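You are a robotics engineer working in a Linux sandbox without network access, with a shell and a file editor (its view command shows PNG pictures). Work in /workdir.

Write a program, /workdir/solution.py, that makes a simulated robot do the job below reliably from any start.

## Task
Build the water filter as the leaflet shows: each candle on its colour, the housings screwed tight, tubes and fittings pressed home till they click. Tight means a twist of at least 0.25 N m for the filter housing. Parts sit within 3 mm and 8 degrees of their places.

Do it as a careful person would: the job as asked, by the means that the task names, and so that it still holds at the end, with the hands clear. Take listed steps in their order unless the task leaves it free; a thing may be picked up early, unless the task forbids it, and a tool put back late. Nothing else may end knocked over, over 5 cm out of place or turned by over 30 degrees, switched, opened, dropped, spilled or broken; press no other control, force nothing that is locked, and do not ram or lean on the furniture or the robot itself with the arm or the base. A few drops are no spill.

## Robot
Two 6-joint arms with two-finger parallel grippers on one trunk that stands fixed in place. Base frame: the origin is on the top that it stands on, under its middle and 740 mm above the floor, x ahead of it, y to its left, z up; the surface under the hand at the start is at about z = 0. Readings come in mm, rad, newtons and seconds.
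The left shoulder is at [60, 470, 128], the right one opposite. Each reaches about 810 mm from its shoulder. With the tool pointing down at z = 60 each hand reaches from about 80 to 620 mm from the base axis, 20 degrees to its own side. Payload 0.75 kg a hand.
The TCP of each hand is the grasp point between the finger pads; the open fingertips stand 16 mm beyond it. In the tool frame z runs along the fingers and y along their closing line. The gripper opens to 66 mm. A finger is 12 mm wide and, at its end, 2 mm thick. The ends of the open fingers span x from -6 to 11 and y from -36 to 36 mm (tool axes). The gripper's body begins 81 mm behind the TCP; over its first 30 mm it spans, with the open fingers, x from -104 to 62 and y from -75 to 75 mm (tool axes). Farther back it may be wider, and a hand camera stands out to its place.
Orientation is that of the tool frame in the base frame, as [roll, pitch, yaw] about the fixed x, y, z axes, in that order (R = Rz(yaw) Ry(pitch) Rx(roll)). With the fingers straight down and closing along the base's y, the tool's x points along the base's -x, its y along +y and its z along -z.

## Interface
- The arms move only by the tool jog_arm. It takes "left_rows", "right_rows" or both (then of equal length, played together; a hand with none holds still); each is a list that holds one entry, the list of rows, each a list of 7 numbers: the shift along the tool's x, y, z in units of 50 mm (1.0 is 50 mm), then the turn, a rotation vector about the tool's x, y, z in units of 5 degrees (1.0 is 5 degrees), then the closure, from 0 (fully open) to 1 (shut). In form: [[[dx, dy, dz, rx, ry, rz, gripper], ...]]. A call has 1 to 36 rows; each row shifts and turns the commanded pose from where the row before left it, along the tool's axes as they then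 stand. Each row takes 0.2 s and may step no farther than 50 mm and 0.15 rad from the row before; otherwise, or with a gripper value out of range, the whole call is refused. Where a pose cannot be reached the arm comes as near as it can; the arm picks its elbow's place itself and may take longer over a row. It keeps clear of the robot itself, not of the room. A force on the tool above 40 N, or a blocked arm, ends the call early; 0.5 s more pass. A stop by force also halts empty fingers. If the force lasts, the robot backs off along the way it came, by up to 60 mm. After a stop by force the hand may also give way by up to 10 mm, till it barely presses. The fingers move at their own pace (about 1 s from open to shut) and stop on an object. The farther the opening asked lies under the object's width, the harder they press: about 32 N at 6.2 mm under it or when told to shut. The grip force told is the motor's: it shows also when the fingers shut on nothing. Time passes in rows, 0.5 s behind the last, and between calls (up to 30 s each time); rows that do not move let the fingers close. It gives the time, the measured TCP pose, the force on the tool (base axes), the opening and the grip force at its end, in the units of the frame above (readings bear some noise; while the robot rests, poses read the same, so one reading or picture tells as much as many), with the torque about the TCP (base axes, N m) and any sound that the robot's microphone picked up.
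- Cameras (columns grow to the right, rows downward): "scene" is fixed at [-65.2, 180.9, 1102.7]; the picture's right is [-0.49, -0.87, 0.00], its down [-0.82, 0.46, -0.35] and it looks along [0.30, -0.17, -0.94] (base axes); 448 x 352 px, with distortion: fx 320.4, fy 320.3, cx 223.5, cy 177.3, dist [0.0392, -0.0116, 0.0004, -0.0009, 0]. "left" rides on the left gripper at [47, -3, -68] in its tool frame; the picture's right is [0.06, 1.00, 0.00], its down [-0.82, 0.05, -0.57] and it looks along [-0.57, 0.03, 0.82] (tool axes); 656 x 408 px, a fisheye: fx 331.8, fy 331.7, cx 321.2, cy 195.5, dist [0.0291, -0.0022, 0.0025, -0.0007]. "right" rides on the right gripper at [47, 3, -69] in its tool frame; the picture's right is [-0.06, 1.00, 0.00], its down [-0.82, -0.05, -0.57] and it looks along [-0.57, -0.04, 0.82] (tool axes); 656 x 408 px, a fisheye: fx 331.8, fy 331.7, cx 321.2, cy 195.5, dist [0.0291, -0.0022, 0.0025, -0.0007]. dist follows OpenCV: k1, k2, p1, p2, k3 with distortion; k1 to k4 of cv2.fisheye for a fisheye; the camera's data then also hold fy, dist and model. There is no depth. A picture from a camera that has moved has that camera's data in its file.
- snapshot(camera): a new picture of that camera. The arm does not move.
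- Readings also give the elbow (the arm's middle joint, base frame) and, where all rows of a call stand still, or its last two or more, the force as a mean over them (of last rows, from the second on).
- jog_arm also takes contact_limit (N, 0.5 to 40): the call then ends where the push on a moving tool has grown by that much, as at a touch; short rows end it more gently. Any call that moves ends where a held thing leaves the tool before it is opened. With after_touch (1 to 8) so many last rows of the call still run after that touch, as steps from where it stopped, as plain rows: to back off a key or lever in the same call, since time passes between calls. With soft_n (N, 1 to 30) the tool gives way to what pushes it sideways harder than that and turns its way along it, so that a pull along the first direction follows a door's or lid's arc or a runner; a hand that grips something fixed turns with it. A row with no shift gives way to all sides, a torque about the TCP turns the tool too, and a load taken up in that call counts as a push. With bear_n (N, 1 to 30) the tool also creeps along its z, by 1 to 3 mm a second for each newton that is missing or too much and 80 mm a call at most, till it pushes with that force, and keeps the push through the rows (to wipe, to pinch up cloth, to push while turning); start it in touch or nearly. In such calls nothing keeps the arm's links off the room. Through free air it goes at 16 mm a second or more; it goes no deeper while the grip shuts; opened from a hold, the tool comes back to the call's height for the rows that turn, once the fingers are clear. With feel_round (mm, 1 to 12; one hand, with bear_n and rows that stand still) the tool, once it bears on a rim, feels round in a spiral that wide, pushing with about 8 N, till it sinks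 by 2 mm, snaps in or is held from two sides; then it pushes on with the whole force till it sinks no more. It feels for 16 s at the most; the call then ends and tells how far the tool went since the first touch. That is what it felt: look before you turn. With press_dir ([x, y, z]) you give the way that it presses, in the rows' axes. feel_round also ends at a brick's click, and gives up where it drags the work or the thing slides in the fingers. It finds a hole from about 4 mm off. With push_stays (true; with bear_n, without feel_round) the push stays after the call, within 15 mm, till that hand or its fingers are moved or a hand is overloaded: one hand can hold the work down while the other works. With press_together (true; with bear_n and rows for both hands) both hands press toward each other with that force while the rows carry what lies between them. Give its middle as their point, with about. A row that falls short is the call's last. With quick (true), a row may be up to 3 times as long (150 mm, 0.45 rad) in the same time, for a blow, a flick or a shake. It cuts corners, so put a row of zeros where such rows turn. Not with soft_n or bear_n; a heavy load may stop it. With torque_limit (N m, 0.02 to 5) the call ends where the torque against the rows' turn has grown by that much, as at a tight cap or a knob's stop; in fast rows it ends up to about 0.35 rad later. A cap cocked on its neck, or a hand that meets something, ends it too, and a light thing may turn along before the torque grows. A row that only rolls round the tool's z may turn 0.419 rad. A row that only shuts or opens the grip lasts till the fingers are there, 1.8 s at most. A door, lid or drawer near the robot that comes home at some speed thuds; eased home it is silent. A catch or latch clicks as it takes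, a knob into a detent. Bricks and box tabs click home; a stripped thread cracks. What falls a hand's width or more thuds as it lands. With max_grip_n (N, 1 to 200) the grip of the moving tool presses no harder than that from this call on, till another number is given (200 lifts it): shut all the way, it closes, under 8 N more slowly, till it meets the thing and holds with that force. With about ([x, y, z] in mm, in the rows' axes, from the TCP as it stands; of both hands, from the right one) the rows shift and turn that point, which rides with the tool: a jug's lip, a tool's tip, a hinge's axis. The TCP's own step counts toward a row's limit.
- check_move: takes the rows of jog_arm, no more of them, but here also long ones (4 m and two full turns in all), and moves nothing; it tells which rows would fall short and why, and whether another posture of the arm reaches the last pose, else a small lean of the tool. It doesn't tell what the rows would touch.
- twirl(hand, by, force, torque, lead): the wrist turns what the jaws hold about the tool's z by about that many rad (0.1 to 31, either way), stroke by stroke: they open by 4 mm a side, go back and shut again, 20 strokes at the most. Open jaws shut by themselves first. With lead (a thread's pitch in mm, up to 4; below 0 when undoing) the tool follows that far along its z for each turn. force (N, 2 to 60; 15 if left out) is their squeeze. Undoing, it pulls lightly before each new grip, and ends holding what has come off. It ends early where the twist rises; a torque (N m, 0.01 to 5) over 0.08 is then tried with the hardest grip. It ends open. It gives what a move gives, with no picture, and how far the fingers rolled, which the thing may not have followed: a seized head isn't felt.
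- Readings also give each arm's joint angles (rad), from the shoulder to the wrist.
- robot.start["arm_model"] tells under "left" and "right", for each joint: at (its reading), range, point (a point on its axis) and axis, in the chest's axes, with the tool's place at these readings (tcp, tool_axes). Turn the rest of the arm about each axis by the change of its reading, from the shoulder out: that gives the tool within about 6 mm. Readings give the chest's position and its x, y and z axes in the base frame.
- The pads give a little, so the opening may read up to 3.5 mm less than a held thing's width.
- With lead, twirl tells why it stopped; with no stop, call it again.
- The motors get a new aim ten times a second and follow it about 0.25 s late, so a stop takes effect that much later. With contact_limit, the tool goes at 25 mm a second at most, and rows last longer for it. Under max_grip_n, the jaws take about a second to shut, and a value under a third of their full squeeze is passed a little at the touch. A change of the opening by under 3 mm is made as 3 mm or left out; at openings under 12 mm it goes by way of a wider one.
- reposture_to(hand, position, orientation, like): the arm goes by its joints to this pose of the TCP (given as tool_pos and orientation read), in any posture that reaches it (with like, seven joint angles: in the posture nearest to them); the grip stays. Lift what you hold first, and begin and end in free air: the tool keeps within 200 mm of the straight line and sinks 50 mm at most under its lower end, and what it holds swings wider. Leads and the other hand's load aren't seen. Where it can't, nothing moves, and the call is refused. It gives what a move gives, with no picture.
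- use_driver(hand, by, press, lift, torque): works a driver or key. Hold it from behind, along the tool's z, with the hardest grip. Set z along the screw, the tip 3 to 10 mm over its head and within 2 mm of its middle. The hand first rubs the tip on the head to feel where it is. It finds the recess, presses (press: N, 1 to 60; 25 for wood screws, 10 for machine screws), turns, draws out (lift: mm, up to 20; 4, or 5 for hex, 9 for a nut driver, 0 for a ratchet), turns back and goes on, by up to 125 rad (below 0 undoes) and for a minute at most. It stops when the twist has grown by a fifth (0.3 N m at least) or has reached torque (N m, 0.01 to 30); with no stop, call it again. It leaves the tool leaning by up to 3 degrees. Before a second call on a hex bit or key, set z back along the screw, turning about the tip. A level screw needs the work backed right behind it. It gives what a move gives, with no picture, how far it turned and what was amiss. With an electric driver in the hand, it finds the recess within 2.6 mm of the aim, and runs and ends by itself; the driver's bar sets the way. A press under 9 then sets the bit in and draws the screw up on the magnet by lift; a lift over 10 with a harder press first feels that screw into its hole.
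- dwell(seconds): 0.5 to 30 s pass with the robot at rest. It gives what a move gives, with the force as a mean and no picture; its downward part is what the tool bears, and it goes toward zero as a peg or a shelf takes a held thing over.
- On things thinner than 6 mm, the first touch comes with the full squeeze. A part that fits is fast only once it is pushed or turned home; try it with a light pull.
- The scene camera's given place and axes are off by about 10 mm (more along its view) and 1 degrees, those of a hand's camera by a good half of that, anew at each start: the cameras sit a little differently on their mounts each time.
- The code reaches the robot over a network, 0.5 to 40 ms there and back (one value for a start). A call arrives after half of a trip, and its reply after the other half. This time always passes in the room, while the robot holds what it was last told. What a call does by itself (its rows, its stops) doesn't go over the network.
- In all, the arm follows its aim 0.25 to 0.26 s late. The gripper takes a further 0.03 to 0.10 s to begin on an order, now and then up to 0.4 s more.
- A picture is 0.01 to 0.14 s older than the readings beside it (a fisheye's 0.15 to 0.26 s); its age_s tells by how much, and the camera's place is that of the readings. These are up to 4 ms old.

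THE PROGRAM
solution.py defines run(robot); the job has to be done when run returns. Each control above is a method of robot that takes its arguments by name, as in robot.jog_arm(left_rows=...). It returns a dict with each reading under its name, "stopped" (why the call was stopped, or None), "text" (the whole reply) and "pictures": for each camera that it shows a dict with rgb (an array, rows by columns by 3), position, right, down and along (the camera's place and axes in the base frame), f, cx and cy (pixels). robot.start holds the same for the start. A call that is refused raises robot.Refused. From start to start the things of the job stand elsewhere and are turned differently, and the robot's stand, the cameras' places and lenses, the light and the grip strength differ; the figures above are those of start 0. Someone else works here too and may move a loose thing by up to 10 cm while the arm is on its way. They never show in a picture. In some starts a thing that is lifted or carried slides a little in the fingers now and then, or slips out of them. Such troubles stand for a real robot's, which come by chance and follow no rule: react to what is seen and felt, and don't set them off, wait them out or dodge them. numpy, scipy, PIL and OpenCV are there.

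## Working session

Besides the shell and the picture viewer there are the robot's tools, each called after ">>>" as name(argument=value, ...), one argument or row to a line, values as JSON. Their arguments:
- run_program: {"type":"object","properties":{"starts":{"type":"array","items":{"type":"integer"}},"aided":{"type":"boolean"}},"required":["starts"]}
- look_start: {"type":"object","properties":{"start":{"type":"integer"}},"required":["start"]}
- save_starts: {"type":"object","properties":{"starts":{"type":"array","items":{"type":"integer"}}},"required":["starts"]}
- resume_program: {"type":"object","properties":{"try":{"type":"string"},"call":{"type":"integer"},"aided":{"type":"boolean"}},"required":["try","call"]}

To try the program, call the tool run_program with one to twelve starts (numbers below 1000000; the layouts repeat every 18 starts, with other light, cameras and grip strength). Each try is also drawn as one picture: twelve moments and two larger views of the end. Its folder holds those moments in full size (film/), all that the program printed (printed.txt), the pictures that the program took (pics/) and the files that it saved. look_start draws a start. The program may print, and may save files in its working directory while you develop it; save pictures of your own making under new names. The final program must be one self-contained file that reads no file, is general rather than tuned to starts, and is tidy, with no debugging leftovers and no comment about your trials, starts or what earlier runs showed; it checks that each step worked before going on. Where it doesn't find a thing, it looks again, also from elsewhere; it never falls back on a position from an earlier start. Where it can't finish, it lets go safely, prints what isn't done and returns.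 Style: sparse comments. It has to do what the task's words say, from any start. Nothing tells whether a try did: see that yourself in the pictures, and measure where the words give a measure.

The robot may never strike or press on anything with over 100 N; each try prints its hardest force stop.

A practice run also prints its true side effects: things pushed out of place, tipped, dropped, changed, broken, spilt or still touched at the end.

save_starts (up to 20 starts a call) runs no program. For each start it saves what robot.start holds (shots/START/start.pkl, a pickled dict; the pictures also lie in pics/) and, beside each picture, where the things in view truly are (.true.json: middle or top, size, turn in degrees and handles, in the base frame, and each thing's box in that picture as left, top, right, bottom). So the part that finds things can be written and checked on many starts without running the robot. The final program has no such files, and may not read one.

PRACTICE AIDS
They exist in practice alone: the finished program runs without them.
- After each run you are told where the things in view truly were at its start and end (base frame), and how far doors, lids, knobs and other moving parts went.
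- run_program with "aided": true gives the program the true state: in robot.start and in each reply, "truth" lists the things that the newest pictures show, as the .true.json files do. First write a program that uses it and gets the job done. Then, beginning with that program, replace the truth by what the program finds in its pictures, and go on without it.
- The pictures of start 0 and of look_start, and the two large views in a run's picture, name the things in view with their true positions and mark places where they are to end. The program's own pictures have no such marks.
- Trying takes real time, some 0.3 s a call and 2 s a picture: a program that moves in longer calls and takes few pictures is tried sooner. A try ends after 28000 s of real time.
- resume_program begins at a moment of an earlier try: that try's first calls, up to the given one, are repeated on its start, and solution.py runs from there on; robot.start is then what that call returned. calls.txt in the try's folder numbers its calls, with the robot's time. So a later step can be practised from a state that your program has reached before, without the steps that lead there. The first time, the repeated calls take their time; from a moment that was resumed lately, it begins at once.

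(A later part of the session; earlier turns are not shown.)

```bash
cd /workdir && cat src/a_vision.py src/b_kit.py
```

```text
"""Builds the three-stage water filter in the order of its leaflet."""
from collections import namedtuple
from copy import copy
from itertools import product

import cv2
import numpy as np
from scipy.optimize import least_squares
from scipy.spatial.transform import Rotation

UP = np.array([0., 0., 1.])


class Trouble(Exception):
    pass


# ---------------------------------------------------------------- geometry

def pose(R=None, p=None):
    T = np.eye(4)
    if R is not None:
        T[:3, :3] = R
    if p is not None:
        T[:3, 3] = p
    return T


def shift(x=0., y=0., z=0.):
    return pose(p=[x, y, z])


def rot(v):
    return cv2.Rodrigues(np.asarray(v, float))[0]


def turn(axis, degrees):
    return pose(rot(np.eye(3)['xyz'.index(axis)] * np.radians(degrees)))


def inv(T):
    return pose(T[:3, :3].T, -T[:3, :3].T @ T[:3, 3])


def rotvec(R):
    return Rotation.from_matrix(R).as_rotvec()


def from_vec(x):
    return pose(rot(x[3:]), x[:3])


def to_vec(T):
    return np.r_[T[:3, 3], rotvec(T[:3, :3])]


def apply(T, points):
    return np.asarray(points, float) @ T[:3, :3].T + T[:3, 3]


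def unit(v):
    return v / (np.linalg.norm(v, axis=-1, keepdims=True) + 1e-12)


def yaw_of(T):
    return np.degrees(np.arctan2(T[1, 0] - T[0, 1], T[0, 0] + T[1, 1]))


def tilt_of(T):
    return np.degrees(np.arccos(np.clip(T[2, 2], -1, 1)))


def upright(p, yaw=0.):
    return pose(p=p) @ turn('z', yaw)


def spread(mm, degrees):
    return np.r_[np.broadcast_to(mm, 3), np.radians(np.broadcast_to(degrees, 3))].astype(float)


def ramp(x, a, b):
    return np.clip((x - a) / (b - a), 0, 1)


# ---------------------------------------------------------------- pictures

def tint(colours, name):
    """How well white-balanced colours match a named material, from 0 to 1."""
    if name is None:
        return np.ones(colours.shape[:-1], np.float32)
    flat = np.maximum(colours, 1e-3).astype(np.float32).reshape(-1, 1, 3)
    h, s, v = np.moveaxis(cv2.cvtColor(flat, cv2.COLOR_RGB2HSV).reshape(colours.shape), -1, 0)
    hue, sat, val = TINTS[name]
    fit = 1. if hue is None else ramp(np.abs((h - hue[0] + 180) % 360 - 180), hue[1] + hue[2], hue[1])
    for x, edges in ((s, sat), (v, val)):
        for none, full in edges:
            fit = fit * ramp(x, none, full)
    return fit


TINTS = {
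    'blue': ((218, 18, 8), [(.25, .5)], [(.12, .2)]),
    'green': ((135, 25, 8), [(.2, .4)], [(.08, .15)]),
    'teal': ((180, 16, 8), [(.25, .45)], [(.08, .15)]),
    'cream': ((42, 10, 8), [(.08, .17), (.48, .38)], [(.35, .5)]),
    'yellow': ((45, 8, 5), [(.55, .7)], [(.25, .4)]),
    'orange': ((20, 7, 4), [(.62, .74)], [(.15, .28)]),
    'amber': ((20, 11, 5), [(.4, .6)], [(.12, .22)]),
    'glass': ((215, 25, 15), [(.02, .1), (.55, .45)], [(.3, .42)]),
    'red': ((2, 10, 8), [(.35, .55)], [(.2, .32)]),
    'wood': ((27, 8, 8), [(.25, .4)], [(.12, .2)]),
    'black': (None, [(.4, .25)], [(.42, .3)]),
    'dark': (None, [], [(.4, .28)]),
    'grey': (None, [(.25, .14)], [(.3, .42)]),
    'white': (None, [(.2, .1)], [(.45, .65)]),
}

Edge = namedtuple('Edge', 'points tangents outward inner outer')
Fit = namedtuple('Fit', 'T hits tried')


def line(a, b, outward, n, inner, outer=None):
    a, b = np.array(a, float), np.array(b, float)
    points = a + np.linspace(0, 1, n)[:, None] * (b - a)
    return Edge(points, np.tile(unit(b - a), (n, 1)), np.tile(np.array(outward, float), (n, 1)), inner, outer)


def circle(centre, radius, n, inner, outer=None, hole=False):
    a = np.arange(n) * 2 * np.pi / n
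    out = np.c_[np.cos(a), np.sin(a), 0 * a]
    return Edge(centre + radius * out, np.cross(UP, out), -out if hole else out, inner, outer)


def keep(edge, chosen):
    return Edge(*(field[chosen] for field in edge[:3]), *edge[3:])


def facing(edge, eye):
    return (edge.outward * unit(eye - edge.points)).sum(1)


def far(edge, eye, limit=.05):
    return keep(edge, facing(edge, eye) < limit)


def near(edge, eye, limit=.05):
    return keep(edge, facing(edge, eye) > limit)


def flanks(path, radius, eye, inner, outer=None):
    """The two outlines of a round bar that runs along path."""
    path = np.asarray(path, float)
    along = unit(np.gradient(path, axis=0))
    sight = eye - path
    across = sight - (sight * along).sum(1)[:, None] * along
    k = np.minimum(radius / np.linalg.norm(across, axis=1), 1)[:, None]
    clear = (np.linalg.norm(across, axis=1) > .25 * np.linalg.norm(sight, axis=1)) & (k[:, 0] < .95)
    edges = []
    for side in (-1, 1):
        out = k * unit(across) + side * np.sqrt(1 - k * k) * unit(np.cross(along, across))
        edges.append(keep(Edge(path + radius * out, along, out, inner, outer), clear))
    return edges


def post(z0, z1, n, x=0., y=0.):
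    return np.c_[np.full(n, x), np.full(n, y), np.linspace(z0, z1, n)]


def bend(y, z, radius, first, last, n=8):
    a = np.radians(np.linspace(first, last, n))
    return np.c_[0 * a, y + radius * np.cos(a), z + radius * np.sin(a)]


def lathe(*profile, n=60):
    """Points on a round solid, from (radius, height) pairs."""
    return np.concatenate([circle([0, 0, z], radius, n, None).points for radius, z in profile])


def pipe(path, radius):
    """The convex pieces of a round bar that runs along a path in the y-z plane."""
    legs = unit(np.diff(path, axis=0))
    cuts = [apply(pose(np.c_[[1, 0, 0], np.cross(along, [1, 0, 0]), along], p), lathe((radius, 0), n=36))
            for p, along in zip(path, unit(np.r_[legs[:1], legs] + np.r_[legs, legs[-1:]]))]
    return [np.r_[a, b] for a, b in zip(cuts, cuts[1:])]


def outline(solids, eye, step, inner, outer=None):
    """The outline of a body made of convex solids, with a point every so many mm."""
    sight = np.concatenate(solids).mean(0) - eye
    right = unit(np.cross(sight, np.eye(3)[np.abs(sight).argmin()]))
    frame = np.c_[right, np.cross(unit(sight), right)] * (sight @ sight)
    hulls, pieces = [], []

    def flatten(points):
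        return (points - eye) @ frame / ((points - eye) @ sight)[:, None]

    for points in solids:
        flat = flatten(points)
        hull = cv2.convexHull(flat.astype(np.float32), returnPoints=False)[:, 0]
        hull = np.r_[hull, hull[0]]
        sides = np.diff(flat[hull], axis=0)
        run = np.r_[0, np.linalg.norm(sides, axis=1).cumsum()]
        share, k = np.modf(np.interp(np.arange(step / 2, run[-1], step), run, np.arange(len(run))))
        a, b = points[hull[k.astype(int)]], points[hull[k.astype(int) + 1]]
        spots = a + share[:, None] * (b - a)
        out = unit(np.cross(b - a, spots - eye))
        pieces.append((spots, unit(b - a), out * np.sign((out * (spots - points.mean(0))).sum(1))[:, None]))
        hulls.append((flat[hull[:-1]], unit(sides[:, ::-1] * [-1, 1])))
    edge = Edge(*map(np.concatenate, zip(*pieces)), inner, outer)
    flat = flatten(edge.points + .1 * edge.outward)
    depth = np.max([(flat @ inward.T - (corners * inward).sum(1)).min(1) for corners, inward in hulls], 0)
    return keep(edge, depth < .03)


def body(colour, step, *solids):
    return lambda eye: [outline(solids, eye, step, colour)]


def placed(model, T):
    back, R = inv(T), T[:3, :3].T
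    return lambda eye: [Edge(apply(T, e.points), e.tangents @ R, e.outward @ R, *e[3:]) for e in model(apply(back, eye))]


def finger_model(width):
    def model(eye):
        edges = []
        for s in (-1, 1):
            y = width / 2
            front, back = np.array([8.66, s * (y - .24), 14.76]), np.array([-1.18, s * (y - .24), 14.76])
            root, rim, ridge = np.array([-21.17, s * (y + 5.36), -40]), front + [0, s * 1.97, 0], [15.54, s * (y + 17), -20]
            edges += [line(.85 * front + .15 * back, .15 * front + .85 * back, [0, -s, 1], 12, 'dark'),
                      line(.95 * back + .05 * root, root, [-1, -s, 0], 30, 'dark'),
                      line(.95 * rim + .05 * np.array(ridge), ridge, [1, s, 1], 30, 'dark')]
        return edges
    return model


class Picture:
    """A hand camera's picture, with the camera's place in the room and in the tool."""

    def __init__(self, data, tool, mount, width):
        self.data, self.tool, self.mount, self.width = data, tool, mount, width
        rgb = data['rgb'].astype(np.float32)
        smooth = cv2.GaussianBlur(rgb, (0, 0), 1.5)
        low = smooth.min(2)
        white = np.median(smooth[low >= np.percentile(low, 96)], 0)
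        white = np.clip(white / white[1], [.9, 1, .84], [1.14, 1, 1.04]) * np.clip(white[1], 165, 240)
        self.img = cv2.GaussianBlur(rgb / white.astype(np.float32), (0, 0), .7)
        self.free = np.ones(low.shape, np.uint8)
        self.free[:4], self.free[-4:], self.free[:, :4], self.free[:, -4:] = 0, 0, 0, 0
        self.screens = []

    @property
    def camera(self):
        return self.tool @ self.mount

    def behind(self, posts):
        """The same picture, without what these posts hide."""
        picture = copy(self)
        picture.screens = posts
        return picture

    def mask_fingers(self):
        for s in (-1, 1):
            y = self.width / 2
            corners = np.array([(9.5, y - 1, 15.3), (-1.8, y - 1, 15.3), (-34, y + 8, -75), (-34, y + 90, -75), (30, y + 60, -68),
                                (24, y + 45, -38), (19, y + 21, -24), (9.5, y + 2.3, 15.3)]) * [1, s, 1]
            outline = np.concatenate([np.linspace(a, b, 12) for a, b in zip(corners, np.roll(corners, -1, 0))])
            cv2.fillPoly(self.free, [self.project(apply(inv(self.mount), outline)).round().astype(np.int32)], 0)

    def project(self, P):
        d = self.data
        r = np.hypot(P[..., 0], P[..., 1]) + 1e-9
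        angle = np.arctan2(r, P[..., 2])
        k = angle * np.polyval([*d['dist'][::-1], 1], np.minimum(angle, 1.6) ** 2) / r
        return np.stack([d['f'] * P[..., 0] * k + d['cx'], d['fy'] * P[..., 1] * k + d['cy']], -1)

    def on_level(self, uv, z):
        """Where the sight lines through these pixels meet the level z."""
        d = self.data
        xy = (np.asarray(uv, float) - [d['cx'], d['cy']]) / [d['f'], d['fy']]
        angle = bent = np.linalg.norm(xy, axis=-1, keepdims=True) + 1e-9
        for _ in range(6):
            angle = bent / np.polyval([*d['dist'][::-1], 1], angle ** 2)
        C = self.camera
        ray = np.concatenate([np.sin(angle) * xy / bent, np.cos(angle)], -1) @ C[:3, :3].T
        return C[:3, 3] + ray * (z - C[2, 3]) / np.minimum(ray[..., 2:], -1e-3)

    def sample(self, uv):
        grid = uv.reshape(len(uv), -1, 2).astype(np.float32)
        return cv2.remap(self.img, grid, None, cv2.INTER_CUBIC, borderMode=cv2.BORDER_REPLICATE).reshape(*uv.shape[:-1], 3)

    def shows(self, Pc):
        """Which points, given in the camera's frame, are neither masked nor behind a known post."""
        uv = self.project(Pc)
        h, w = self.free.shape
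        ok = (self.free[np.clip(uv[:, 1], 0, h - 1).astype(int), np.clip(uv[:, 0], 0, w - 1).astype(int)] > 0) & (Pc[:, 2] > 15)
        if len(self.screens):
            C, (x, y, radius, z0, z1) = self.camera, np.transpose(self.screens)
            dx, dy, dz = (C[:3, :3] @ Pc.T + 1e-9)[..., None]
            x, y = x - C[0, 3], y - C[1, 3]
            t0, t1 = np.sort([(z0 - C[2, 3]) / dz, (z1 - C[2, 3]) / dz], 0).clip(0, 1)
            t = np.clip((dx * x + dy * y) / (dx * dx + dy * dy), t0, t1)
            ok &= ((t1 <= t0) | (np.hypot(t * dx - x, t * dy - y) > radius)).all(1)
        return ok

    def blobs(self, name, least=25):
        """The pixels of each patch of a material."""
        mask = ((tint(self.img, name) > .5) & (self.free > 0)).astype(np.uint8)
        count, labels, stats, _ = cv2.connectedComponentsWithStats(mask)
        return [np.argwhere(labels == i)[:, ::-1] for i in range(1, count) if stats[i, 4] >= least]

    def plan_view(self, z):
        """The picture as seen from above on the level z, 2 mm a pixel: colours, validity and each pixel's place."""
        C = self.camera
        span = 2 * np.arange(-int(.75 * (C[2, 3] - z)) - 20, int(.75 * (C[2, 3] - z)) + 21)
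        spots = np.stack([*np.meshgrid(C[0, 3] + span, C[1, 3] + span), np.full((len(span),) * 2, z)], -1)
        local = apply(inv(C), spots)
        return self.sample(self.project(local)), self.shows(local.reshape(-1, 3)).reshape(len(span), -1), spots

    def trace(self, T, edge, reach):
        """Looks across an edge, placed by T in the camera's frame, for where it really is."""
        edge = keep(edge, self.shows(apply(T, edge.points)))
        if not len(edge.points):
            return np.zeros((0, 3)), np.zeros((0, 2)), np.zeros((0, 2)), 0
        uv = self.project(apply(T, edge.points))
        along = unit(self.project(apply(T, edge.points + .3 * edge.tangents)) - uv)
        normal = along[:, ::-1] * [-1, 1]
        outward = self.project(apply(T, edge.points + .3 * edge.outward)) - uv
        normal *= np.where((normal * outward).sum(1) < 0, -1, 1)[:, None]
        gap = 4
        steps = np.arange(-int(2 * reach) - gap - 1, int(2 * reach) + gap + 2) * .5
        grid = uv[:, None] + steps[None, :, None] * normal[:, None]
        colours = sum(self.sample(grid + k * along[:, None]) for k in (-1, 0, 1)) / 3
        slope = np.linalg.norm(colours[:, 2:] - colours[:, :-2], axis=2)[:, gap - 1:1 - gap]
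        inside = tint(colours, edge.inner)
        match = inside[:, :-2 * gap] * tint(colours, edge.outer)[:, 2 * gap:]
        if edge.inner:
            match = match * (1 - .7 * inside[:, 2 * gap:])
        steps = steps[gap:-gap]
        peak = (slope[:, 1:-1] >= slope[:, 2:]) & (slope[:, 1:-1] > slope[:, :-2])
        score = peak * match[:, 1:-1] * np.sqrt(slope[:, 1:-1]) * (1 - .4 * (steps[1:-1] / reach) ** 2)
        i, j = np.arange(len(uv)), score.argmax(1) + 1
        before, top, after = slope[i, j - 1], slope[i, j], slope[i, j + 1]
        offset = steps[j] + .25 * (before - after) / np.minimum(before - 2 * top + after, -1e-6)
        ok = (score[i, j - 1] > 0) & (match[i, j] > .2) & (top * np.minimum(1.5 * match[i, j], 1) ** 2 > .025)
        return edge.points[ok], (uv + offset[:, None] * normal)[ok], normal[ok], len(uv)


def fit(views, T0, sigma, reaches=(12, 6, 3, 2), start=None):
    """Fits a pose near T0 to the edges of views: (picture, camera pose, model) each."""
    x = np.zeros(6) if start is None else to_vec(inv(T0) @ start)
    for reach in reaches:
        found, tried = [], 0
        for picture, camera, model in views:
            T = inv(camera) @ T0 @ from_vec(x)
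            traces = [picture.trace(T, edge, reach) for edge in model(inv(T)[:3, 3])]
            found.append((picture, inv(camera) @ T0, *(np.concatenate([t[k] for t in traces]) for k in range(3))))
            tried += sum(t[3] for t in traces)

        def misses(x):
            D = from_vec(x)
            return np.concatenate([((p.project(apply(T @ D, P)) - uv) * n).sum(1) for p, T, P, uv, n in found])

        for scale in (reach / 2, reach / 3, reach / 4, reach / 4):
            r = misses(x)
            J = np.array([(misses(x + 1e-5 * e) - r) * 1e5 for e in np.eye(6)]).T
            w = 1 / (1 + (r / scale) ** 2) / max(1., reach / 4) ** 2
            x = x - np.linalg.solve(J.T @ (J * w[:, None]) + np.diag(sigma ** -2.), J.T @ (w * r) + x / sigma ** 2)
    return Fit(T0 @ from_vec(x), int((np.abs(misses(x)) < 1).sum()), tried)


def best_fit(views, T0, sigma, reaches, nudges, enough=.7):
    """The same, begun again from nudged poses for as long as too few of the edges are found."""
    best = fit(views, T0, sigma, reaches)
    for nudge in nudges:
        if best.hits > enough * best.tried:
            break
        found = fit(views, T0 @ nudge, sigma, reaches)
        if found.hits > 1.1 * best.hits + 2:
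            best = found
    return best


def around(distance, n=6):
    return [pose(p=p) for p in circle([0, 0, 0], distance, n, None).points]


# ---------------------------------------------------------------- the kit

PLATE, DISC, COLLET = 30., 44., 47.8
NEAR_ROW, LEAFLET = -66.9, 425.
BOSSES = {'cream': 90., 'black': 0., 'green': -90.}
COLLETS = [(NEAR_ROW, y, 'blue') for y in (70, 20, -20, -70)] + [(NEAR_ROW, 120, 'black'), (0, 147.9, 'orange')]
HEAD_POSTS = ([(0, y, 23.5, PLATE, DISC) for y in BOSSES.values()] + [(0, y, 6, DISC, 56) for y in BOSSES.values()] +
              [(x, y, 8, PLATE, COLLET) for x, y, _ in COLLETS] + [(0, -147.9, 8, PLATE, COLLET), (NEAR_ROW, -120, 3, PLATE, 46)])


def head_model(eye):
    edges = [circle([0, y, DISC], 19.9, 48, colour, 'grey') for colour, y in BOSSES.items()]
    edges += [far(circle([x, y, COLLET], 7.88, 28, colour, 'grey'), eye, .1) for x, y, colour in COLLETS]
    edges.append(far(circle([0, -147.9, COLLET], 5.3, 20, 'grey', 'dark', hole=True), eye, .1))
    x0, x1, y, z = -89.9, 39.33, 169.65, DISC - 15.83
    sides = [([x0, -y + 6, z], [x0, y - 6, z], [-1, 0, 0], 60), ([x1, -y + 6, z], [x1, y - 6, z], [1, 0, 0], 60),
             ([x0 + 6, y, z], [x1 - 6, y, z], [0, 1, 0], 30), ([x0 + 6, -y, z], [x1 - 6, -y, z], [0, -1, 0], 30)]
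    return edges + [far(line(*side, 'white', 'wood'), eye, 0) for side in sides]


def ring_model(eye):
    return flanks(circle([0, 0, 2], 26.2, 60, None).points, 2, eye, 'red')


def candle_model(colour):
    return lambda eye: [far(circle([0, 0, 75], 19.1, 60, 'white'), eye, 0), near(circle([0, 0, 70.2], 18.8, 60, None, colour), eye, .1),
                        circle([0, 0, 75], 6.3, 30, 'white', hole=True), *flanks(post(10, 66, 16), 18.5, eye, colour),
                        near(circle([0, 0, 5], 18.5, 60, colour), eye, .08)]


DOME = lathe((27.2, 14), (27.2, 88), (26, 92), (12, 100))
BUNG_CAP = lathe((12, 8.9), (12, 16), (11.6, 17))
KNOB = np.r_[lathe((14, 1), (14, 15.5), n=10), lathe((11, 19))]
BARREL = shift(z=33.3) @ turn('x', -90)
ELBOW = [lathe((8.1, 21.5), (8.3, 33), (8, 35.2), (7.2, 37.2), (5.9, 38.9), (4.2, 40.2), (2.1, 41)),
         apply(BARREL, lathe((8, 0), (8, 18.2), (7, 22.4)))]
HOOK = np.r_[bend(26, 135, 26, 180, 90, 12), bend(38.5, 135, 26, 90, 0, 12), post(132, 125, 3, y=64.5)]


def tube_path(foot):
    return np.r_[[[0, 25, foot]], bend(14.6, 38.4, 10.4, 0, 90, 5), bend(-14.6, 38.4, 10.4, 90, 180, 5), [[0, -25, foot]]]


def housing_model(eye):
    return [near(circle([0, 0, 0], 28.2, 90, 'blue'), eye, .02), outline([DOME], eye, 2, None)]


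def gauge_model(eye):
    return [circle([0, 0, 42], 18.3, 90, 'white', 'dark'), near(circle([0, 0, 26.7], 20, 60, None), eye, .05)]


def mouth_model(eye):
    return [circle([0, 0, 22.4], 4.7, 24, None, hole=True)] if unit(eye - 22.4 * UP)[2] > .3 else []


def elbow_model(eye):
    return [outline(ELBOW, eye, .9, 'amber'), *placed(mouth_model, BARREL)(eye)]


def shoulder_model(eye):
    """The spout is a mirror: only what faces upward stands out, which is the shoulder of its collar and its hook."""
    return [near(circle([0, 0, 35], 8.5, 60, 'grey'), eye, -.3)]


def spout_model(eye):
    return shoulder_model(eye) + flanks(HOOK, 4, eye, None)


def disc(outer, inner=0.):
    return lambda x, y: np.maximum(np.hypot(x, y) - outer, inner - np.hypot(x, y) if inner else -outer)


def bar(y0, y1, radius):
    return lambda x, y: np.hypot(x, y - np.clip(y, y0, y1)) - radius


def cloud(points, radius):
    return [(x, y, radius, z - radius, z + radius) for x, y, z in points]


# A part's frame lies at the middle of its foot. model: its edges as it stands; whole: those with its stem free. rest: its pose
# where it is kept. mark: the material, the height and the shape of its top; yaws: the turns of that shape that differ; nudges:
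# other poses that show much the same top. posts: upright cylinders (x, y, radius, bottom, top) that it fills.
Kind = namedtuple('Kind', 'count model rest mark posts yaws nudges whole', defaults=([0], [], None))
KINDS = {
    'ring': Kind(3, ring_model, shift(z=16), ('red', 2, disc(28.5, 23.8)), [(0, 0, 28, 0, 4)]),
    **{colour + ' candle': Kind(1, candle_model(colour), shift(), ('white', 75, disc(18.5, 5.9)), [(0, 0, 18.5, 0, 75)]) for colour in BOSSES},
    'bung': Kind(3, body('yellow', 1.1, BUNG_CAP), shift(z=5), ('yellow', 14, disc(12.5)), [(0, 0, 12, 0, 17)]),
    'housing': Kind(3, housing_model, shift(), ('glass', 88, disc(27)), [(0, 0, 28, 0, 100)]),
    'tube': Kind(2, body('blue', 1.3, *pipe(tube_path(17.5), 4.75)), shift(z=5), ('blue', 49, bar(-24, 24, 5)),
                 [(0, y, 5, 0 if abs(y) > 20 else 44, 53) for y in np.linspace(-25, 25, 7)], range(-90, 90, 15),
                 [shift(y=8), shift(y=-8)], body('blue', 1., *pipe(tube_path(0), 4.75))),
    'gauge': Kind(1, gauge_model, shift(z=5), ('white', 42, disc(18.3)), [(0, 0, 20, 0, 42)]),
    'elbow': Kind(1, elbow_model, shift(z=4.5) @ turn('x', -4), ('orange', 33, bar(0, 15, 8)), [(0, 0, 8, 0, 41), (0, 15, 8, 25, 41)],
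                  range(-180, 180, 30), [shift(y=7) @ turn('z', yaw) @ shift(y=-7) for yaw in (180, 35, -35, 145, -145, 70, -70, 110, -110)]),
    'knob': Kind(1, body('teal', 1., KNOB), shift(), ('teal', 12, disc(14)), [(0, 0, 13.5, 0, 19)], [0], [turn('z', 12), turn('z', 24)]),
    'spout': Kind(1, shoulder_model, shift(z=4) @ turn('x', -2), None,
                  [(0, 0, 8.5, 0, 35), (0, 0, 5, 35, 135), *cloud(HOOK[::2], 5.5)]),
}


def candidates(picture, kind):
    """Poses at which the picture shows the top of such a part."""
    colour, height, shape = kind.mark
    colours, seen, spots = picture.plan_view(kind.rest[2, 3] + height)
    match = (tint(colours, colour) * seen).astype(np.float32)
    x, y = np.meshgrid(*[np.arange(-34., 35, 2)] * 2)
    scores = []
    for yaw in np.radians(kind.yaws):
        gap = shape(x * np.cos(yaw) + y * np.sin(yaw), y * np.cos(yaw) - x * np.sin(yaw))
        inside, beside = gap < 0, (gap > 1) & (gap < 6)
        beside = beside / np.maximum(np.hypot(x, y), 3) ** 2
        scores.append(cv2.filter2D(match, -1, inside / inside.sum() - beside / beside.sum()))
    best, which, found = np.max(scores, 0), np.argmax(scores, 0), []
    while best.max() > .38 and len(found) < 7:
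        peak = np.unravel_index(best.argmax(), best.shape)
        found.append(upright(spots[peak], kind.yaws[which[peak]]) @ pose(kind.rest[:3, :3]) @ shift(z=-height))
        best[np.linalg.norm(spots - spots[peak], axis=-1) < 30] = 0
    return found


def refine(picture, model, T, sigma, reaches=(10, 6, 3, 2), nudges=(), enough=.7):
    return best_fit([(picture, picture.camera, model)], T, sigma, reaches, nudges, enough)


def find_border(pictures, heading, beyond, longest):
    """The nearest straight end of the wooden top toward a heading: a frame with x across it, and its seen length."""
    way, points = turn('z', heading)[:3, 0], []
    for picture in pictures:
        colours, seen, spots = picture.plan_view(0.)
        wood, pale = (seen & (tint(colours, name) > .4) for name in ('wood', 'grey'))
        step = -np.round(way[1::-1]).astype(int)
        ends = wood & ~np.roll(wood, step, (0, 1)) & np.roll(pale, 8 * step, (0, 1)) & (spots @ way > beyond)
        points.append(spots[ends])
    points, lines = np.concatenate(points), []
    for yaw in heading + np.arange(-25, 25.1, 1):
        x, y, _ = apply(turn('z', -yaw), points).T
        for level in np.unique(np.round(x / 4) * 4):
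            along = np.unique(np.round(y[np.abs(x - level) < 4] / 4)) * 4
            if len(along) > 35:
                along = max((along[(along >= first) & (along < first + longest)] for first in along), key=len)
                lines.append((len(along) - .15 * level / np.cos(np.radians(yaw - heading)), yaw, level, along[1], along[-2]))
    if not lines:
        return None, 0
    _, yaw, level, first, last = max(lines)
    return turn('z', yaw) @ shift(level, (first + last) / 2), last - first
```

```bash
cd /workdir && cat src/c_arm.py src/d_calib.py
```

```text
# ---------------------------------------------------------------- the arms

JOINTS = [0, 1, 3, 4, 5, 6]
DOWN = pose(np.diag([-1., 1., -1.]))
OPEN = 66.
PLAY = np.array([5., 8., 8., 4., 2., 5.]) / 1000
STIFFNESS = np.array([320., 320., 320., 55., 55., 55.]) * 1000


def hand_at(p, yaw=0., lean=0., bank=0.):
    """Fingers down; lean swings them ahead about their closing line, bank swings them sideways."""
    return upright(p, yaw) @ turn('x', bank) @ turn('y', -lean) @ DOWN


class Arm:
    def __init__(self, robot, side):
        self.robot, self.side = robot, side
        start = robot.start
        model = start['arm_model'][side]
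        self.axes = unit(np.array(model['axis'], float)[JOINTS])
        self.points = np.array(model['point'], float)[JOINTS] + start['chest position']
        self.zero = np.array(model['at'])[JOINTS]
        self.limits = np.array(model['range'])[JOINTS]
        self.home = pose(Rotation.from_matrix(np.array(model['tool_axes']).T).as_matrix(),
                         np.add(model['tcp'], start['chest position']))
        self.offsets, self.base, self.slack = np.zeros(6), np.zeros(3), np.zeros(6)
        self.heard = ''
        self.read(start)
        self.closure = 1 - min(self.width / OPEN, 1.)
        shot = start['pictures'][side]
        axes = Rotation.from_matrix(np.array([shot['right'], shot['down'], shot['along']]).T).as_matrix()
        self.mount = inv(self.tool) @ pose(axes, shot['position'])

    def links(self, q):
        T, axes, points = np.eye(4), [], []
        for axis, point, angle in zip(self.axes, self.points, q - self.zero):
            axes.append(T[:3, :3] @ axis)
            points.append(apply(T, point))
            R = rot(axis * angle)
            T = T @ pose(R, point - R @ point)
        return T @ self.home, np.array(axes), np.array(points)

    def chain(self, q):
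        T, axes, points = self.links(q)
        return T, np.c_[np.cross(axes, T[:3, 3] - points), axes].T

    def bones(self, q):
        """The crook of the upper arm, and points along the forearm."""
        _, axes, points = self.links(q)
        crook = points[1] + .98 * rot(-.2 * axes[1]) @ (points[2] - points[1])
        return np.r_[[crook], np.linspace(points[2], points[4], 5)]

    def solve(self, T, q):
        for _ in range(40):
            now, J = self.chain(q)
            miss = np.r_[T[:3, 3] - now[:3, 3], 200 * rotvec(T[:3, :3] @ now[:3, :3].T)]
            if np.abs(miss).max() < .005:
                return q
            J[3:] *= 200
            step = np.linalg.solve(J.T @ J + 4 * np.eye(6), J.T @ miss)
            q = q + step * min(1., .5 / np.abs(step).max())
        return None

    def true_pose(self, q):
        return pose(p=self.base) @ self.chain(q + self.offsets)[0]

    def joints_for(self, T):
        """Joint readings that put the fingers at T, elbow up and wrist unflipped; None if there are none."""
        T = pose(p=-self.base) @ T
        wrist = T[:3, 3] - 200 * T[:3, 2] - self.points[1]
        heading = np.arctan2(wrist[1], wrist[0])
        sign = self.axes[0, 2]
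        twist = (heading - np.arctan2(-T[0, 1], T[1, 1]) + np.pi) % (2 * np.pi) - np.pi
        q = self.solve(T, np.array([sign * heading, 0, 1.6, 0, 1.4, sign * twist]))
        if q is None:
            return None
        q = q - self.offsets
        inside = (q > self.limits[:, 0] + .04).all() and (q < self.limits[:, 1] - .04).all()
        return q if inside else None

    def read(self, reply):
        self.reply = reply
        told = pose(Rotation.from_euler('xyz', reply[self.side + '_orientation']).as_matrix(), reply[self.side + '_tool_pos'])
        coarse = np.array(reply[self.side + '_joint angles'])[JOINTS]
        q = self.solve(told, coarse)
        self.q = coarse if q is None or np.abs(q - coarse).max() > .01 else q
        self.width = reply[self.side + '_gripper_width']
        self.force, self.torque = np.array(reply[self.side + '_force']), np.array(reply[self.side + '_torque'])
        self.heard += reply.get('heard') or ''

    @property
    def tool(self):
        return self.true_pose(self.q)

    def jog(self, rows, **options):
        for k in range(0, len(rows), 36):
            self.read(self.robot.jog_arm(**{self.side + '_rows': [rows[k:k + 36]]}, **options))
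            if self.reply['stopped']:
                break
        return self.reply

    def still(self, n):
        return [[0., 0., 0., 0., 0., 0., self.closure]] * n

    def rows(self, A, B, stride):
        way, spin = B[:3, 3] - A[:3, 3], rotvec(A[:3, :3].T @ B[:3, :3])
        n = max(1, int(np.ceil(max(np.linalg.norm(way) / stride, np.linalg.norm(spin) / .14))))
        return [[*map(float, (A[:3, :3] @ rot(spin * k / n)).T @ way / n / 50), *map(float, np.degrees(spin) / n / 5), self.closure]
                for k in range(n)]

    def drive(self, goals, stride, wait=0, **options):
        """Runs through joint goals in straight lines, taking up the play that friction leaves in each joint."""
        before, aim = self.q, self.chain(self.q + self.slack)[0]
        q, slack, rows = self.q, self.slack, []
        for goal in goals:
            (A, _), (B, J) = self.chain(q), self.chain(goal)
            ending = np.linalg.lstsq(J, np.r_[B[:3, 3] - A[:3, 3], rotvec(B[:3, :3] @ A[:3, :3].T)], rcond=None)[0]
            moves = np.abs(ending) > 4e-4
            slack = np.where(moves, np.sign(ending) * np.maximum(PLAY, np.sign(ending) * slack), slack)
            target = self.chain(goal + slack)[0]
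            rows += self.rows(aim, target, stride)
            q, aim = goal, target
        self.jog(rows + self.still(wait), **options)
        ran = np.abs(self.q - before) > .002
        left = np.clip(q + slack - self.q, -1.6 * PLAY, 1.6 * PLAY)
        self.slack = np.where(ran & moves, np.sign(ending) * PLAY, left)
        if self.reply['stopped']:
            self.slack = np.zeros(6)
        return self.reply['stopped']

    def move(self, *path, stride=40., wait=0, **options):
        goals = [self.joints_for(T) for T in path]
        if any(goal is None for goal in goals):
            raise Trouble('a pose is out of reach')
        return self.drive(goals, stride, wait, **options)

    def reach(self, *path, **options):
        if self.move(*path, **options):
            raise Trouble('the %s arm was stopped' % self.side)

    def push(self, rows, **options):
        self.jog(self.still(rows), **options)
        self.slack = np.zeros(6)

    def bear(self, force, point):
        """Winds the soft joints up so that a point of the tool pushes with this force alone."""
        T, J = self.chain(self.q)
        wanted = np.r_[force + self.force, np.cross(T[:3, :3] @ point, force) + 1000 * self.torque]
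        self.jog(self.rows(T, self.chain(self.q + J.T @ wanted / STIFFNESS)[0], 3.))
        self.slack = np.zeros(6)

    def may_go(self, T):
        """Whether the robot lets the hand come down to T, which it may refuse beside its own plinth."""
        inward = (self.points[1] - T[:3, 3]) * [1, 1, 0]
        if np.linalg.norm(inward) > 230:
            return True
        T = pose(p=3 * unit(inward) - 2 * UP) @ T
        goals = [self.joints_for(goal) for goal in (shift(z=200 - T[2, 3]) @ T, T @ shift(z=-50), T)]
        if any(q is None for q in goals):
            return False
        poses = [self.chain(q)[0] for q in (*np.linspace(self.q, goals[0], 4), *goals[1:])]
        rows = [[*map(float, to_vec(inv(a) @ b) / spread(50, 5)), .4] for a, b in zip(poses, poses[1:])]
        return 'fall short' not in self.robot.check_move(**{self.side + '_rows': [rows]})['text']

    def settle(self, T, tip=(0, 0, 15), within=.5, height=1., tries=8):
        """Brings a point of the tool to where pose T puts it; small errors are left to the finer wrist joints."""
        tip = np.asarray(tip, float)
        for _ in range(tries):
            now = self.tool
            miss = np.r_[apply(T, tip) - apply(now, tip), rotvec(T[:3, :3] @ now[:3, :3].T)]
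            if np.hypot(*miss[:2]) < within and abs(miss[2]) < height and np.linalg.norm(miss[3:]) < .015:
                return True
            J = self.chain(self.q + self.offsets)[1]
            J[:3] += np.cross(J[3:].T, now[:3, :3] @ tip).T
            weight = np.array([1, 1, .6 * within / height, 30, 30, 30])
            J, miss = J * weight[:, None], miss * weight
            best = None
            for used in ([3, 4], [3, 4, 5], [0, 3, 4, 5], [1, 3, 4, 5], [2, 3, 4, 5], [1, 2, 3, 4, 5], [0, 1, 2, 3, 4, 5]):
                step = np.zeros(6)
                step[used] = np.linalg.lstsq(J[:, used], miss, rcond=None)[0]
                cost = np.sum((J @ step - miss) ** 2) + np.sum((J[:, used] * .0008) ** 2)
                if best is None or cost < best[0]:
                    best = cost, step
            if self.drive([self.q + best[1]], 10.):
                return False
        return False

    def grip(self, width, **options):
        self.closure = float(np.clip(1 - width / OPEN, 0, 1))
        self.jog(self.still(2), **options)
        return self.width

    def look(self, masked=True):
        self.jog(self.still(1))
        reply = self.robot.snapshot(camera=self.side)
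        self.heard += reply.get('heard') or ''
        picture = Picture(reply['pictures'][self.side], self.tool, self.mount, self.width)
        picture.q = self.q
        if masked:
            picture.mask_fingers()
        return picture


# ---------------------------------------------------------------- calibration

def find_head(picture):
    """The filter head, from its green and its cream seat."""
    spots = {colour: [picture.on_level(b.mean(0), DISC) for b in picture.blobs(colour, 120)] for colour in ('green', 'cream')}
    best = Fit(None, 0, 0)
    for green in spots['green']:
        for cream in spots['cream']:
            way = cream - green
            if abs(np.linalg.norm(way) - 180) < 25:
                guess = upright((green + cream) / 2 * [1, 1, 0], np.degrees(np.arctan2(-way[0], way[1])))
                found = fit([(picture, picture.camera, head_model)], guess, spread(20, 6), (20, 12, 6, 3, 2))
                if found.hits > best.hits:
                    best = found
    return best


def fit_mount(arm, pictures):
    """Where the camera really sits, from the outlines of the fingers."""
    views = [(p, np.eye(4), finger_model(p.width)) for p in pictures]
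    given = inv(arm.mount)
    best = max((fit(views, given, spread(8, .5), (24, 12, 6, 3, 2), start=nudge @ given) for nudge in [np.eye(4), *around(6, 4)]),
               key=lambda found: found.hits)
    if best.hits < .45 * best.tried:
        raise Trouble('the fingers are not seen clearly')
    arm.mount = inv(best.T)


def fit_joints(arm, sightings, head, head_known):
    """Joint offsets that make all sightings of the head agree; returns the head's pose."""
    loose, tight = spread(50, 10), spread(2, .5)
    sure = np.r_[np.radians([1 if head_known else .01, .6, .6, 2, 2, 3]), (2, 2, 3) if head_known else (.01, .01, 3)]

    def misses(x):
        arm.offsets, arm.base = x[:6], x[6:9]
        T = upright([*x[9:11], 0], x[11]) if not head_known else head
        out = [to_vec(inv(arm.true_pose(q) @ arm.mount) @ T @ inv(seen)) / spread(.5, .15) for q, seen in sightings]
        return np.r_[np.ravel(out), x[:9] / sure]

    x = least_squares(misses, np.r_[arm.offsets, arm.base, head[:2, 3], yaw_of(head)], loss='soft_l1', x_scale=[.01] * 6 + [1] * 6).x
    arm.offsets, arm.base = x[:6], x[6:9]
    return head if head_known else upright([*x[9:11], 0], x[11])


SURVEYS = {
    'right': [((-25, -10, 200), 0, 0, 0), ((-70, -60, 150), 0, 20, 0), ((-10, -110, 160), 80, 0, 0), ((-10, 20, 150), 55, 25, 0),
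              ((-30, 80, 160), -50, 0, 0), ((-50, 0, 160), 0, -10, -20)],
    'left': [((-20, 200, 230), -80, 10, 0), ((-50, 130, 205), -70, 28, 0), ((-70, 150, 205), -20, 10, -20), ((-10, 170, 205), -120, 10, 0),
             ((-10, 190, 205), -85, 0, 0)],
}


def calibrate(arm, head=None):
    """Looks at the head and the fingers from several sides to learn the camera's mount and the joints' offsets."""
    known = head is not None
    if not known:
        for spot in ((280, -170, 240), (280, -260, 240), (260, -80, 240), (210, -170, 260), (350, -170, 240)):
            arm.move(hand_at(spot), wait=1)
            found = find_head(arm.look(masked=False))
            if found.hits > 150:
                head = upright(found.T[:3, 3] * [1, 1, 0], yaw_of(found.T))
                break
        else:
            raise Trouble('the filter head is not found')
    pictures = []
    for k, (spot, *angles) in enumerate(SURVEYS[arm.side]):
        T = head @ hand_at(spot, *angles)
        while arm.joints_for(T) is None and np.linalg.norm(T[:3, 3] - arm.points[1]) > 400:
            T = pose(p=10 * unit((arm.points[1] - T[:3, 3]) * [1, 1, 0])) @ T
        arm.closure = (0., .45, 0., .3, 0., .15)[k]
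        arm.move(T, wait=2)
        pictures.append(arm.look(masked=False))
    fit_mount(arm, pictures)
    sightings = []
    for picture in pictures:
        picture.mount = arm.mount
        picture.mask_fingers()
    for _ in range(2):
        sightings = []
        for picture in pictures:
            picture.tool = arm.true_pose(picture.q)
            view = [(picture, picture.camera, head_model)]
            found = fit(view, head, spread(20, 6), (20, 12, 6, 3, 2))
            if found.hits < .6 * found.tried:
                found = max(found, find_head(picture), key=lambda f: f.hits)
            if found.hits > max(110, .5 * found.tried):
                sightings.append((picture.q, inv(picture.camera) @ found.T))
                head = fit_joints(arm, sightings, head, known)
        if len(sightings) == len(pictures):
            break
    if len(sightings) < 3:
        raise Trouble('the %s arm could not be calibrated' % arm.side)
    return head
```

```bash
cd /workdir && cat src/e_room.py
```

```text
# ---------------------------------------------------------------- the work place

def posts_at(T, posts):
    posts = np.array(posts, float)
    feet, tops = apply(T, posts[:, [0, 1, 3]]), apply(T, posts[:, [0, 1, 4]])
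    return np.c_[(feet + tops)[:, :2] / 2, posts[:, 2], np.sort([feet[:, 2], tops[:, 2]], 0).T]


class Part:
    def __init__(self, name):
        self.name, self.sort, self.kind = name, name.split()[-1], KINDS[name]
        self.T = self.hold = self.source = self.place = None
        self.moved = self.fitted = self.done = False
        self.slide = np.eye(4)

    def posts(self, T=None):
        return posts_at(self.T if T is None else T, self.kind.posts)

    def points(self):
        return np.concatenate([circle([x, y, z], r, 8 if r > 10 else 3, None).points for x, y, r, *ends in self.kind.posts for z in ends])


def block(xs, ys, zs):
    return np.array(np.meshgrid(*(np.linspace(a, b, int(abs(b - a) / 22) + 2) for a, b in (xs, ys, zs)))).reshape(3, -1).T


BODY = np.concatenate([block((-20, 20), (-77, 77), (-75, -105)), block((-38, 30), (-17, 17), (-87, -135)),
                       block((45, 62), (-10, 10), (-68, -97)), block((-30, 30), (-30, 30), (-160, -225))[::2],
                       apply(shift(-98, 0, -95) @ turn('y', 27), block((0, 40), (-26, 26), (0, -34)))])


def hand_points(width):
    points = []
    for z in (15, 5, -8, -22, -38, -55, -72):
        back, front = np.interp(z, (-72, -55, 15), (-20, -28, -1.2)), np.interp(z, (-72, -55, -38, 15), (20, 30, 20, 8.7))
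        faces = np.interp(z, (-55, 15), (6.5, 0)), np.interp(z, (-55, -38, 15), (28, 25, 2))
        points += [(x, side * (width / 2 + y), z) for x in np.linspace(back, front, 3) for y in faces for side in (-1, 1)]
    return np.r_[points, BODY]


class Room:
    """What is known of the things on the table."""

    def __init__(self, arms):
        self.parts = [Part(name) for name, kind in KINDS.items() for _ in range(kind.count)]
        self.fixed = [(0, 0, 55, 0, 100), (0, 0, 28, 0, 600)] + [(*arm.points[0, :2], 60, 0, 150) for arm in arms]
        self.wall = self.leaflet = self.head = None
        self.rack_yaw = self.tray_yaw = 0.
        self.head_lost = False

    def posts(self, without=None):
        others = [part.posts() for part in self.parts if part.T is not None and part.hold is None and part is not without]
        return np.concatenate([self.fixed, posts_at(self.head, HEAD_POSTS), *others])

    def screens(self, without=None):
        """The fitted parts, as posts that hide what lies behind them."""
        return [post + ([0, 0, -2.5, 0, -11] if part.name == 'housing' else [0, 0, 1, 0, 0])
                for part in self.parts if part.fitted and part.name != 'ring' and part is not without for post in part.posts()]

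    def assembly(self, eye):
        """The edges of the head and of the housings that are tight on it."""
        housings = [placed(housing_model, part.place) for part in self.parts if part.done and part.name == 'housing']
        return head_model(eye) + [edge for model in housings for edge in model(eye)]

    def move_head(self, T):
        T = upright(T[:3, 3] * [1, 1, 0], yaw_of(T))
        for part in self.parts:
            if part.fitted:
                part.T = T @ inv(self.head) @ part.T
        self.head = T

    def gaps(self, points, posts):
        across = np.hypot(points[:, :1] - posts[:, 0], points[:, 1:2] - posts[:, 1]) - posts[:, 2]
        over = np.maximum(posts[:, 3] - points[:, 2:], points[:, 2:] - posts[:, 4])
        gaps = (np.hypot(across.clip(0), over.clip(0)) + np.maximum(across, over).clip(None, 0)).min(1)
        if self.wall is not None:
            gaps = np.minimum(gaps, 4 - apply(inv(self.wall), points)[:, 0])
        if self.leaflet is not None:
            x, y, z = apply(inv(self.leaflet[0] @ turn('y', 26)), points).T
            gaps = np.minimum(gaps, np.max([-x, np.abs(y) - self.leaflet[1], z - 295], 0))
        return gaps

    def spare(self, T, hand, posts):
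        """The least room that the hand has at T, less a margin that grows toward the wrist."""
        points = apply(T, hand)
        gaps = np.minimum(self.gaps(points, posts), np.where(hand[:, 2] < -45, points[:, 2] - 35, np.inf))
        return (gaps - np.interp(hand[:, 2], (-90, 15), (8, 1.5))).min()

    def elbow_room(self, arm, q):
        return self.gaps(arm.bones(q), np.array(self.fixed[:2])).min() - 45

    def update(self, picture):
        """Takes over the places of the loose parts that a picture shows, and returns these parts."""
        picture, sightings, seen = picture.behind(self.screens()), [], []
        loose = [part for part in self.parts if not part.fitted and part.hold is None and part.kind.mark]
        for name, kind in {part.name: part.kind for part in loose}.items():
            for T in candidates(picture, kind):
                found = refine(picture, kind.model, T, spread((8, 8, 2), (.5, .5, 10)), (6, 3, 2), kind.nudges, .8)
                whole = sum(len(edge.points) for edge in kind.model(apply(inv(found.T), picture.camera[:3, 3])))
                if found.hits > .55 * whole and apart(found.T, picture.camera) < 340:
                    sightings.append((found.hits / whole, name, found.T))
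        sightings.sort(key=lambda s: -s[0])
        sightings = [s for k, s in enumerate(sightings) if all(apart(s[2], t[2]) > (44 if s[1] == t[1] == 'tube' else 24) for t in sightings[:k])]
        for limit in (30, 140, np.inf):
            for sighting in list(sightings):
                distances = {part: 150 if part.T is None else apart(part.T, sighting[2]) for part in loose
                             if part.name == sighting[1] and part not in seen}
                part = min(distances, key=distances.get, default=None)
                if part and distances[part] < min(limit, 151):
                    part.T = sighting[2]
                    seen.append(part)
                    sightings = [s for s in sightings if s is not sighting]
        rings = [part.T for part in seen if part.name == 'ring']
        if len(rings) > 1:
            self.rack_yaw = np.degrees(np.arctan2(*(rings[0] - rings[1])[1::-1, 3]))
        for T in rings:
            T[:] = upright(T[:3, 3], self.rack_yaw)
        self.read_tray(seen)
        return seen

    def confirm(self, picture, part):
        """Whether a part that was let go of is still about where it was left."""
        model = spout_model if part.name == 'spout' else part.kind.model
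        nudges = [turn('z', yaw) for yaw in (8, -8, 16, -16, 24, -24)] + around(5)
        found = refine(picture.behind(self.screens(part)), model, part.T, spread((5, 5, 2), (2, 2, 10)), (8, 5, 3, 2), nudges, .6)
        log(' confirm', picture.n, dg(inv(part.T) @ found.T), found.hits, found.tried)
        if found.hits > max(.55 * found.tried, 25):
            part.T = found.T
            return True
        return False

    def read_tray(self, seen):
        """The gauge and the elbow tell how their tray is turned, and where in it the spout stands."""
        gauge, elbow, spout = (next(part for part in self.parts if part.name == name) for name in ('gauge', 'elbow', 'spout'))
        if gauge in seen and elbow in seen and abs(apart(gauge.T, elbow.T) - 60.4) < 6:
            self.tray_yaw = np.degrees(np.arctan2(*(elbow.T - gauge.T)[1::-1, 3])) + 53.4
        elif elbow in seen and abs(yaw_of(turn('z', -self.tray_yaw) @ elbow.T)) > 7:
            self.tray_yaw = yaw_of(elbow.T)
        if gauge in seen:
            gauge.T = upright(gauge.T[:3, 3], self.tray_yaw)
        for part, offset in ((elbow, (51, -.8)), (gauge, (87, -49.3))):
            if part in seen and not spout.moved:
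                spout.T = upright(part.T[:3, 3] * [1, 1, 0], self.tray_yaw) @ shift(*offset) @ spout.kind.rest


def apart(A, B):
    return np.linalg.norm(A[:2, 3] - B[:2, 3])


def strain(room, arm, T):
    """How awkward a pose is for an arm."""
    stretch = np.linalg.norm(T[:3, 3] - 200 * T[:3, 2] - arm.points[1])
    q = arm.joints_for(T) if stretch < 600 else None
    if q is None or room.elbow_room(arm, q) < 0:
        return np.inf
    wrist, *sides = np.linalg.norm((apply(T, [(0, 0, -200), (0, 57, -49), (0, 0, -49), (0, -57, -49)]) - arm.points[1])[:, :2], axis=1)
    excess = np.maximum([(stretch - 500) / 30, (170 - wrist) / 30, (150 - min(sides)) / 7, (.7 - abs(q[4])) / .1], 0)
    return np.sum(excess ** 2) + (q[5] / 1.2) ** 2 + q[3] ** 2


def cost(room, arm, poses, hand, posts, bound=np.inf):
    total = 0.
    for T in poses:
        spare = room.spare(T, hand, posts)
        total += ((max(14 - spare, 0) / 6) ** 2 + 30 * max(-spare, 0)) / len(poses)
    for T in poses:
        total += strain(room, arm, T) / len(poses) if total < bound else 0
    if total < bound and T[2, 3] < 160 and strain(room, arm, raised(arm, T, 160)) == np.inf:
        total += 50
    return total


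def raised(arm, T, level):
    """T brought up to a level, and toward the shoulder or nearer to upright if it has to be."""
    T = shift(z=max(level - T[2, 3], 0)) @ T
    inward = unit((arm.points[1] - T[:3, 3] + 200 * T[:3, 2]) * [1, 1, 0])
    for _ in range(20):
        if np.linalg.norm(T[:3, 3] - 200 * T[:3, 2] - arm.points[1]) > 599.9:
            T = pose(p=5 * inward) @ T
    leaning = (pose(rot(share * np.cross(T[:3, 2], -UP)) @ T[:3, :3], T[:3, 3]) for share in (0, .2, .4))
    return next((U for U in leaning if arm.joints_for(U) is not None), T)


def straight(arm, first, last):
    """Joint goals that carry the tool along a straight line; None if it cannot go there."""
    A, B = arm.true_pose(first), arm.true_pose(last)
    steps = int(np.abs(last - first).max() / .12 + apart(A, B) / 50) + 2
    way = [arm.joints_for(pose(arm.true_pose(q)[:3, :3], p)) for q, p in zip(np.linspace(first, last, steps), np.linspace(A[:3, 3], B[:3, 3], steps))]
    return None if any(q is None for q in way) or np.abs(np.diff(way, axis=0)).max() > .4 else way


def crossings(arm, start, goal):
    """Ways from above one pose to above another: the direct ones from low to high, then those round by the middle of the table."""
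    for detour, level in [*product([None], range(60, 361, 30)), *product((60, 120), (180, 240, 300))]:
        corners = [raised(arm, start, level), raised(arm, goal, level)]
        if detour:
            corners[1:1] = [raised(arm, pose(p=detour * unit(([330, -200, 0] - T[:3, 3]) * [2, 1, 0])) @ T, level) for T in corners]
        if apart(corners[0], start) > 12:
            corners[:0] = [raised(arm, start, height) for height in np.linspace(start[2, 3], level, 4)[1:-1]]
        corners = [arm.joints_for(T) for T in corners]
        if any(q is None for q in corners):
            continue
        legs = list(zip(corners, corners[1:]))
        yield [q for a, b in legs for q in np.linspace(a, b, int(np.abs((b - a) * [2.5, 2, 2, 1, 1, 1]).max() / .12) + 2)]
        lines = [straight(arm, a, b) for a, b in legs]
        if all(lines):
            yield sum(lines, [])


def travel(room, arm, goal, part=None):
    """Goes up, over and down to a pose, on the first way that is clear for the hand and what it holds."""
    posts, hand, start = room.posts(part), hand_points(max(arm.width, OPEN * (1 - arm.closure))), arm.tool
    load = apply(part.hold, part.points()) if part else hand[:12]
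    last, best = arm.joints_for(goal), (-12, None)
    floor = 45 if all(other.fitted for other in room.parts if other.name == 'housing') else 100
    ends = [min(room.spare(T, hand, posts), 0) for T in (start, goal)]

    def spare(T):
        away = min(apart(T, start), apart(T, goal), 40)
        wanted = min(10, *(end + .1 * np.linalg.norm(T[:3, 3] - E[:3, 3]) * (away > 5) for end, E in zip(ends, (start, goal))))
        below = min(room.gaps(apply(T, load), posts).min(), apply(T, load)[:, 2].min() - floor) - .4 * away if away > 5 else np.inf
        return min(room.spare(T, hand, posts) - wanted, below)

    for over in crossings(arm, start, goal) if last is not None else ():
        poses, least = [arm.true_pose(q) for q in over], np.inf
        for T in poses + [*np.linspace(start, poses[0], 5)[1:-1], *np.linspace(goal, poses[-1], 5)[1:-1]]:
            least = min(least, spare(T)) if least > best[0] else least
        if least > best[0] + 1:
            least = min(least, *(room.elbow_room(arm, q) for q in over))
        if least > best[0] + 1:
            best = least, [*over[:-1:2], over[-1], last]
        if best[0] > -1:
            break
    way = best[1]
    if way is None:
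        raise Trouble('there is no clear way for the %s arm' % arm.side)
    if best[0] < -1: log(' tight way', best[0])  #dev
    if arm.drive([q for q, before in zip(way, [arm.q] + way) if np.abs(q - before).max() > 1e-4] or way[-1:], 45., wait=1):
        raise Trouble('the %s arm met something on its way' % arm.side)


def vantage(room, arm, spot, height=275, best_lean=0):
    """A good pose from which to look down on a spot."""
    hand, posts, best = hand_points(OPEN), room.posts(), (np.inf, None)
    for lean in (0, 15, 30, -15):
        for yaw in range(-180, 180, 20):
            T = hand_at([*spot[:2], 0], yaw, lean)
            sight = T[:3, :3] @ [-.33, 0, 1]
            T[:3, 3] += sight * height / sight[2] - T[:3, :3] @ arm.mount[:3, 3]
            score = ((lean - best_lean) / 15) ** 2 + cost(room, arm, [T], hand, posts, best[0])
            if score < best[0]:
                best = score, T
    return best[1] if best[0] < 60 else None
```

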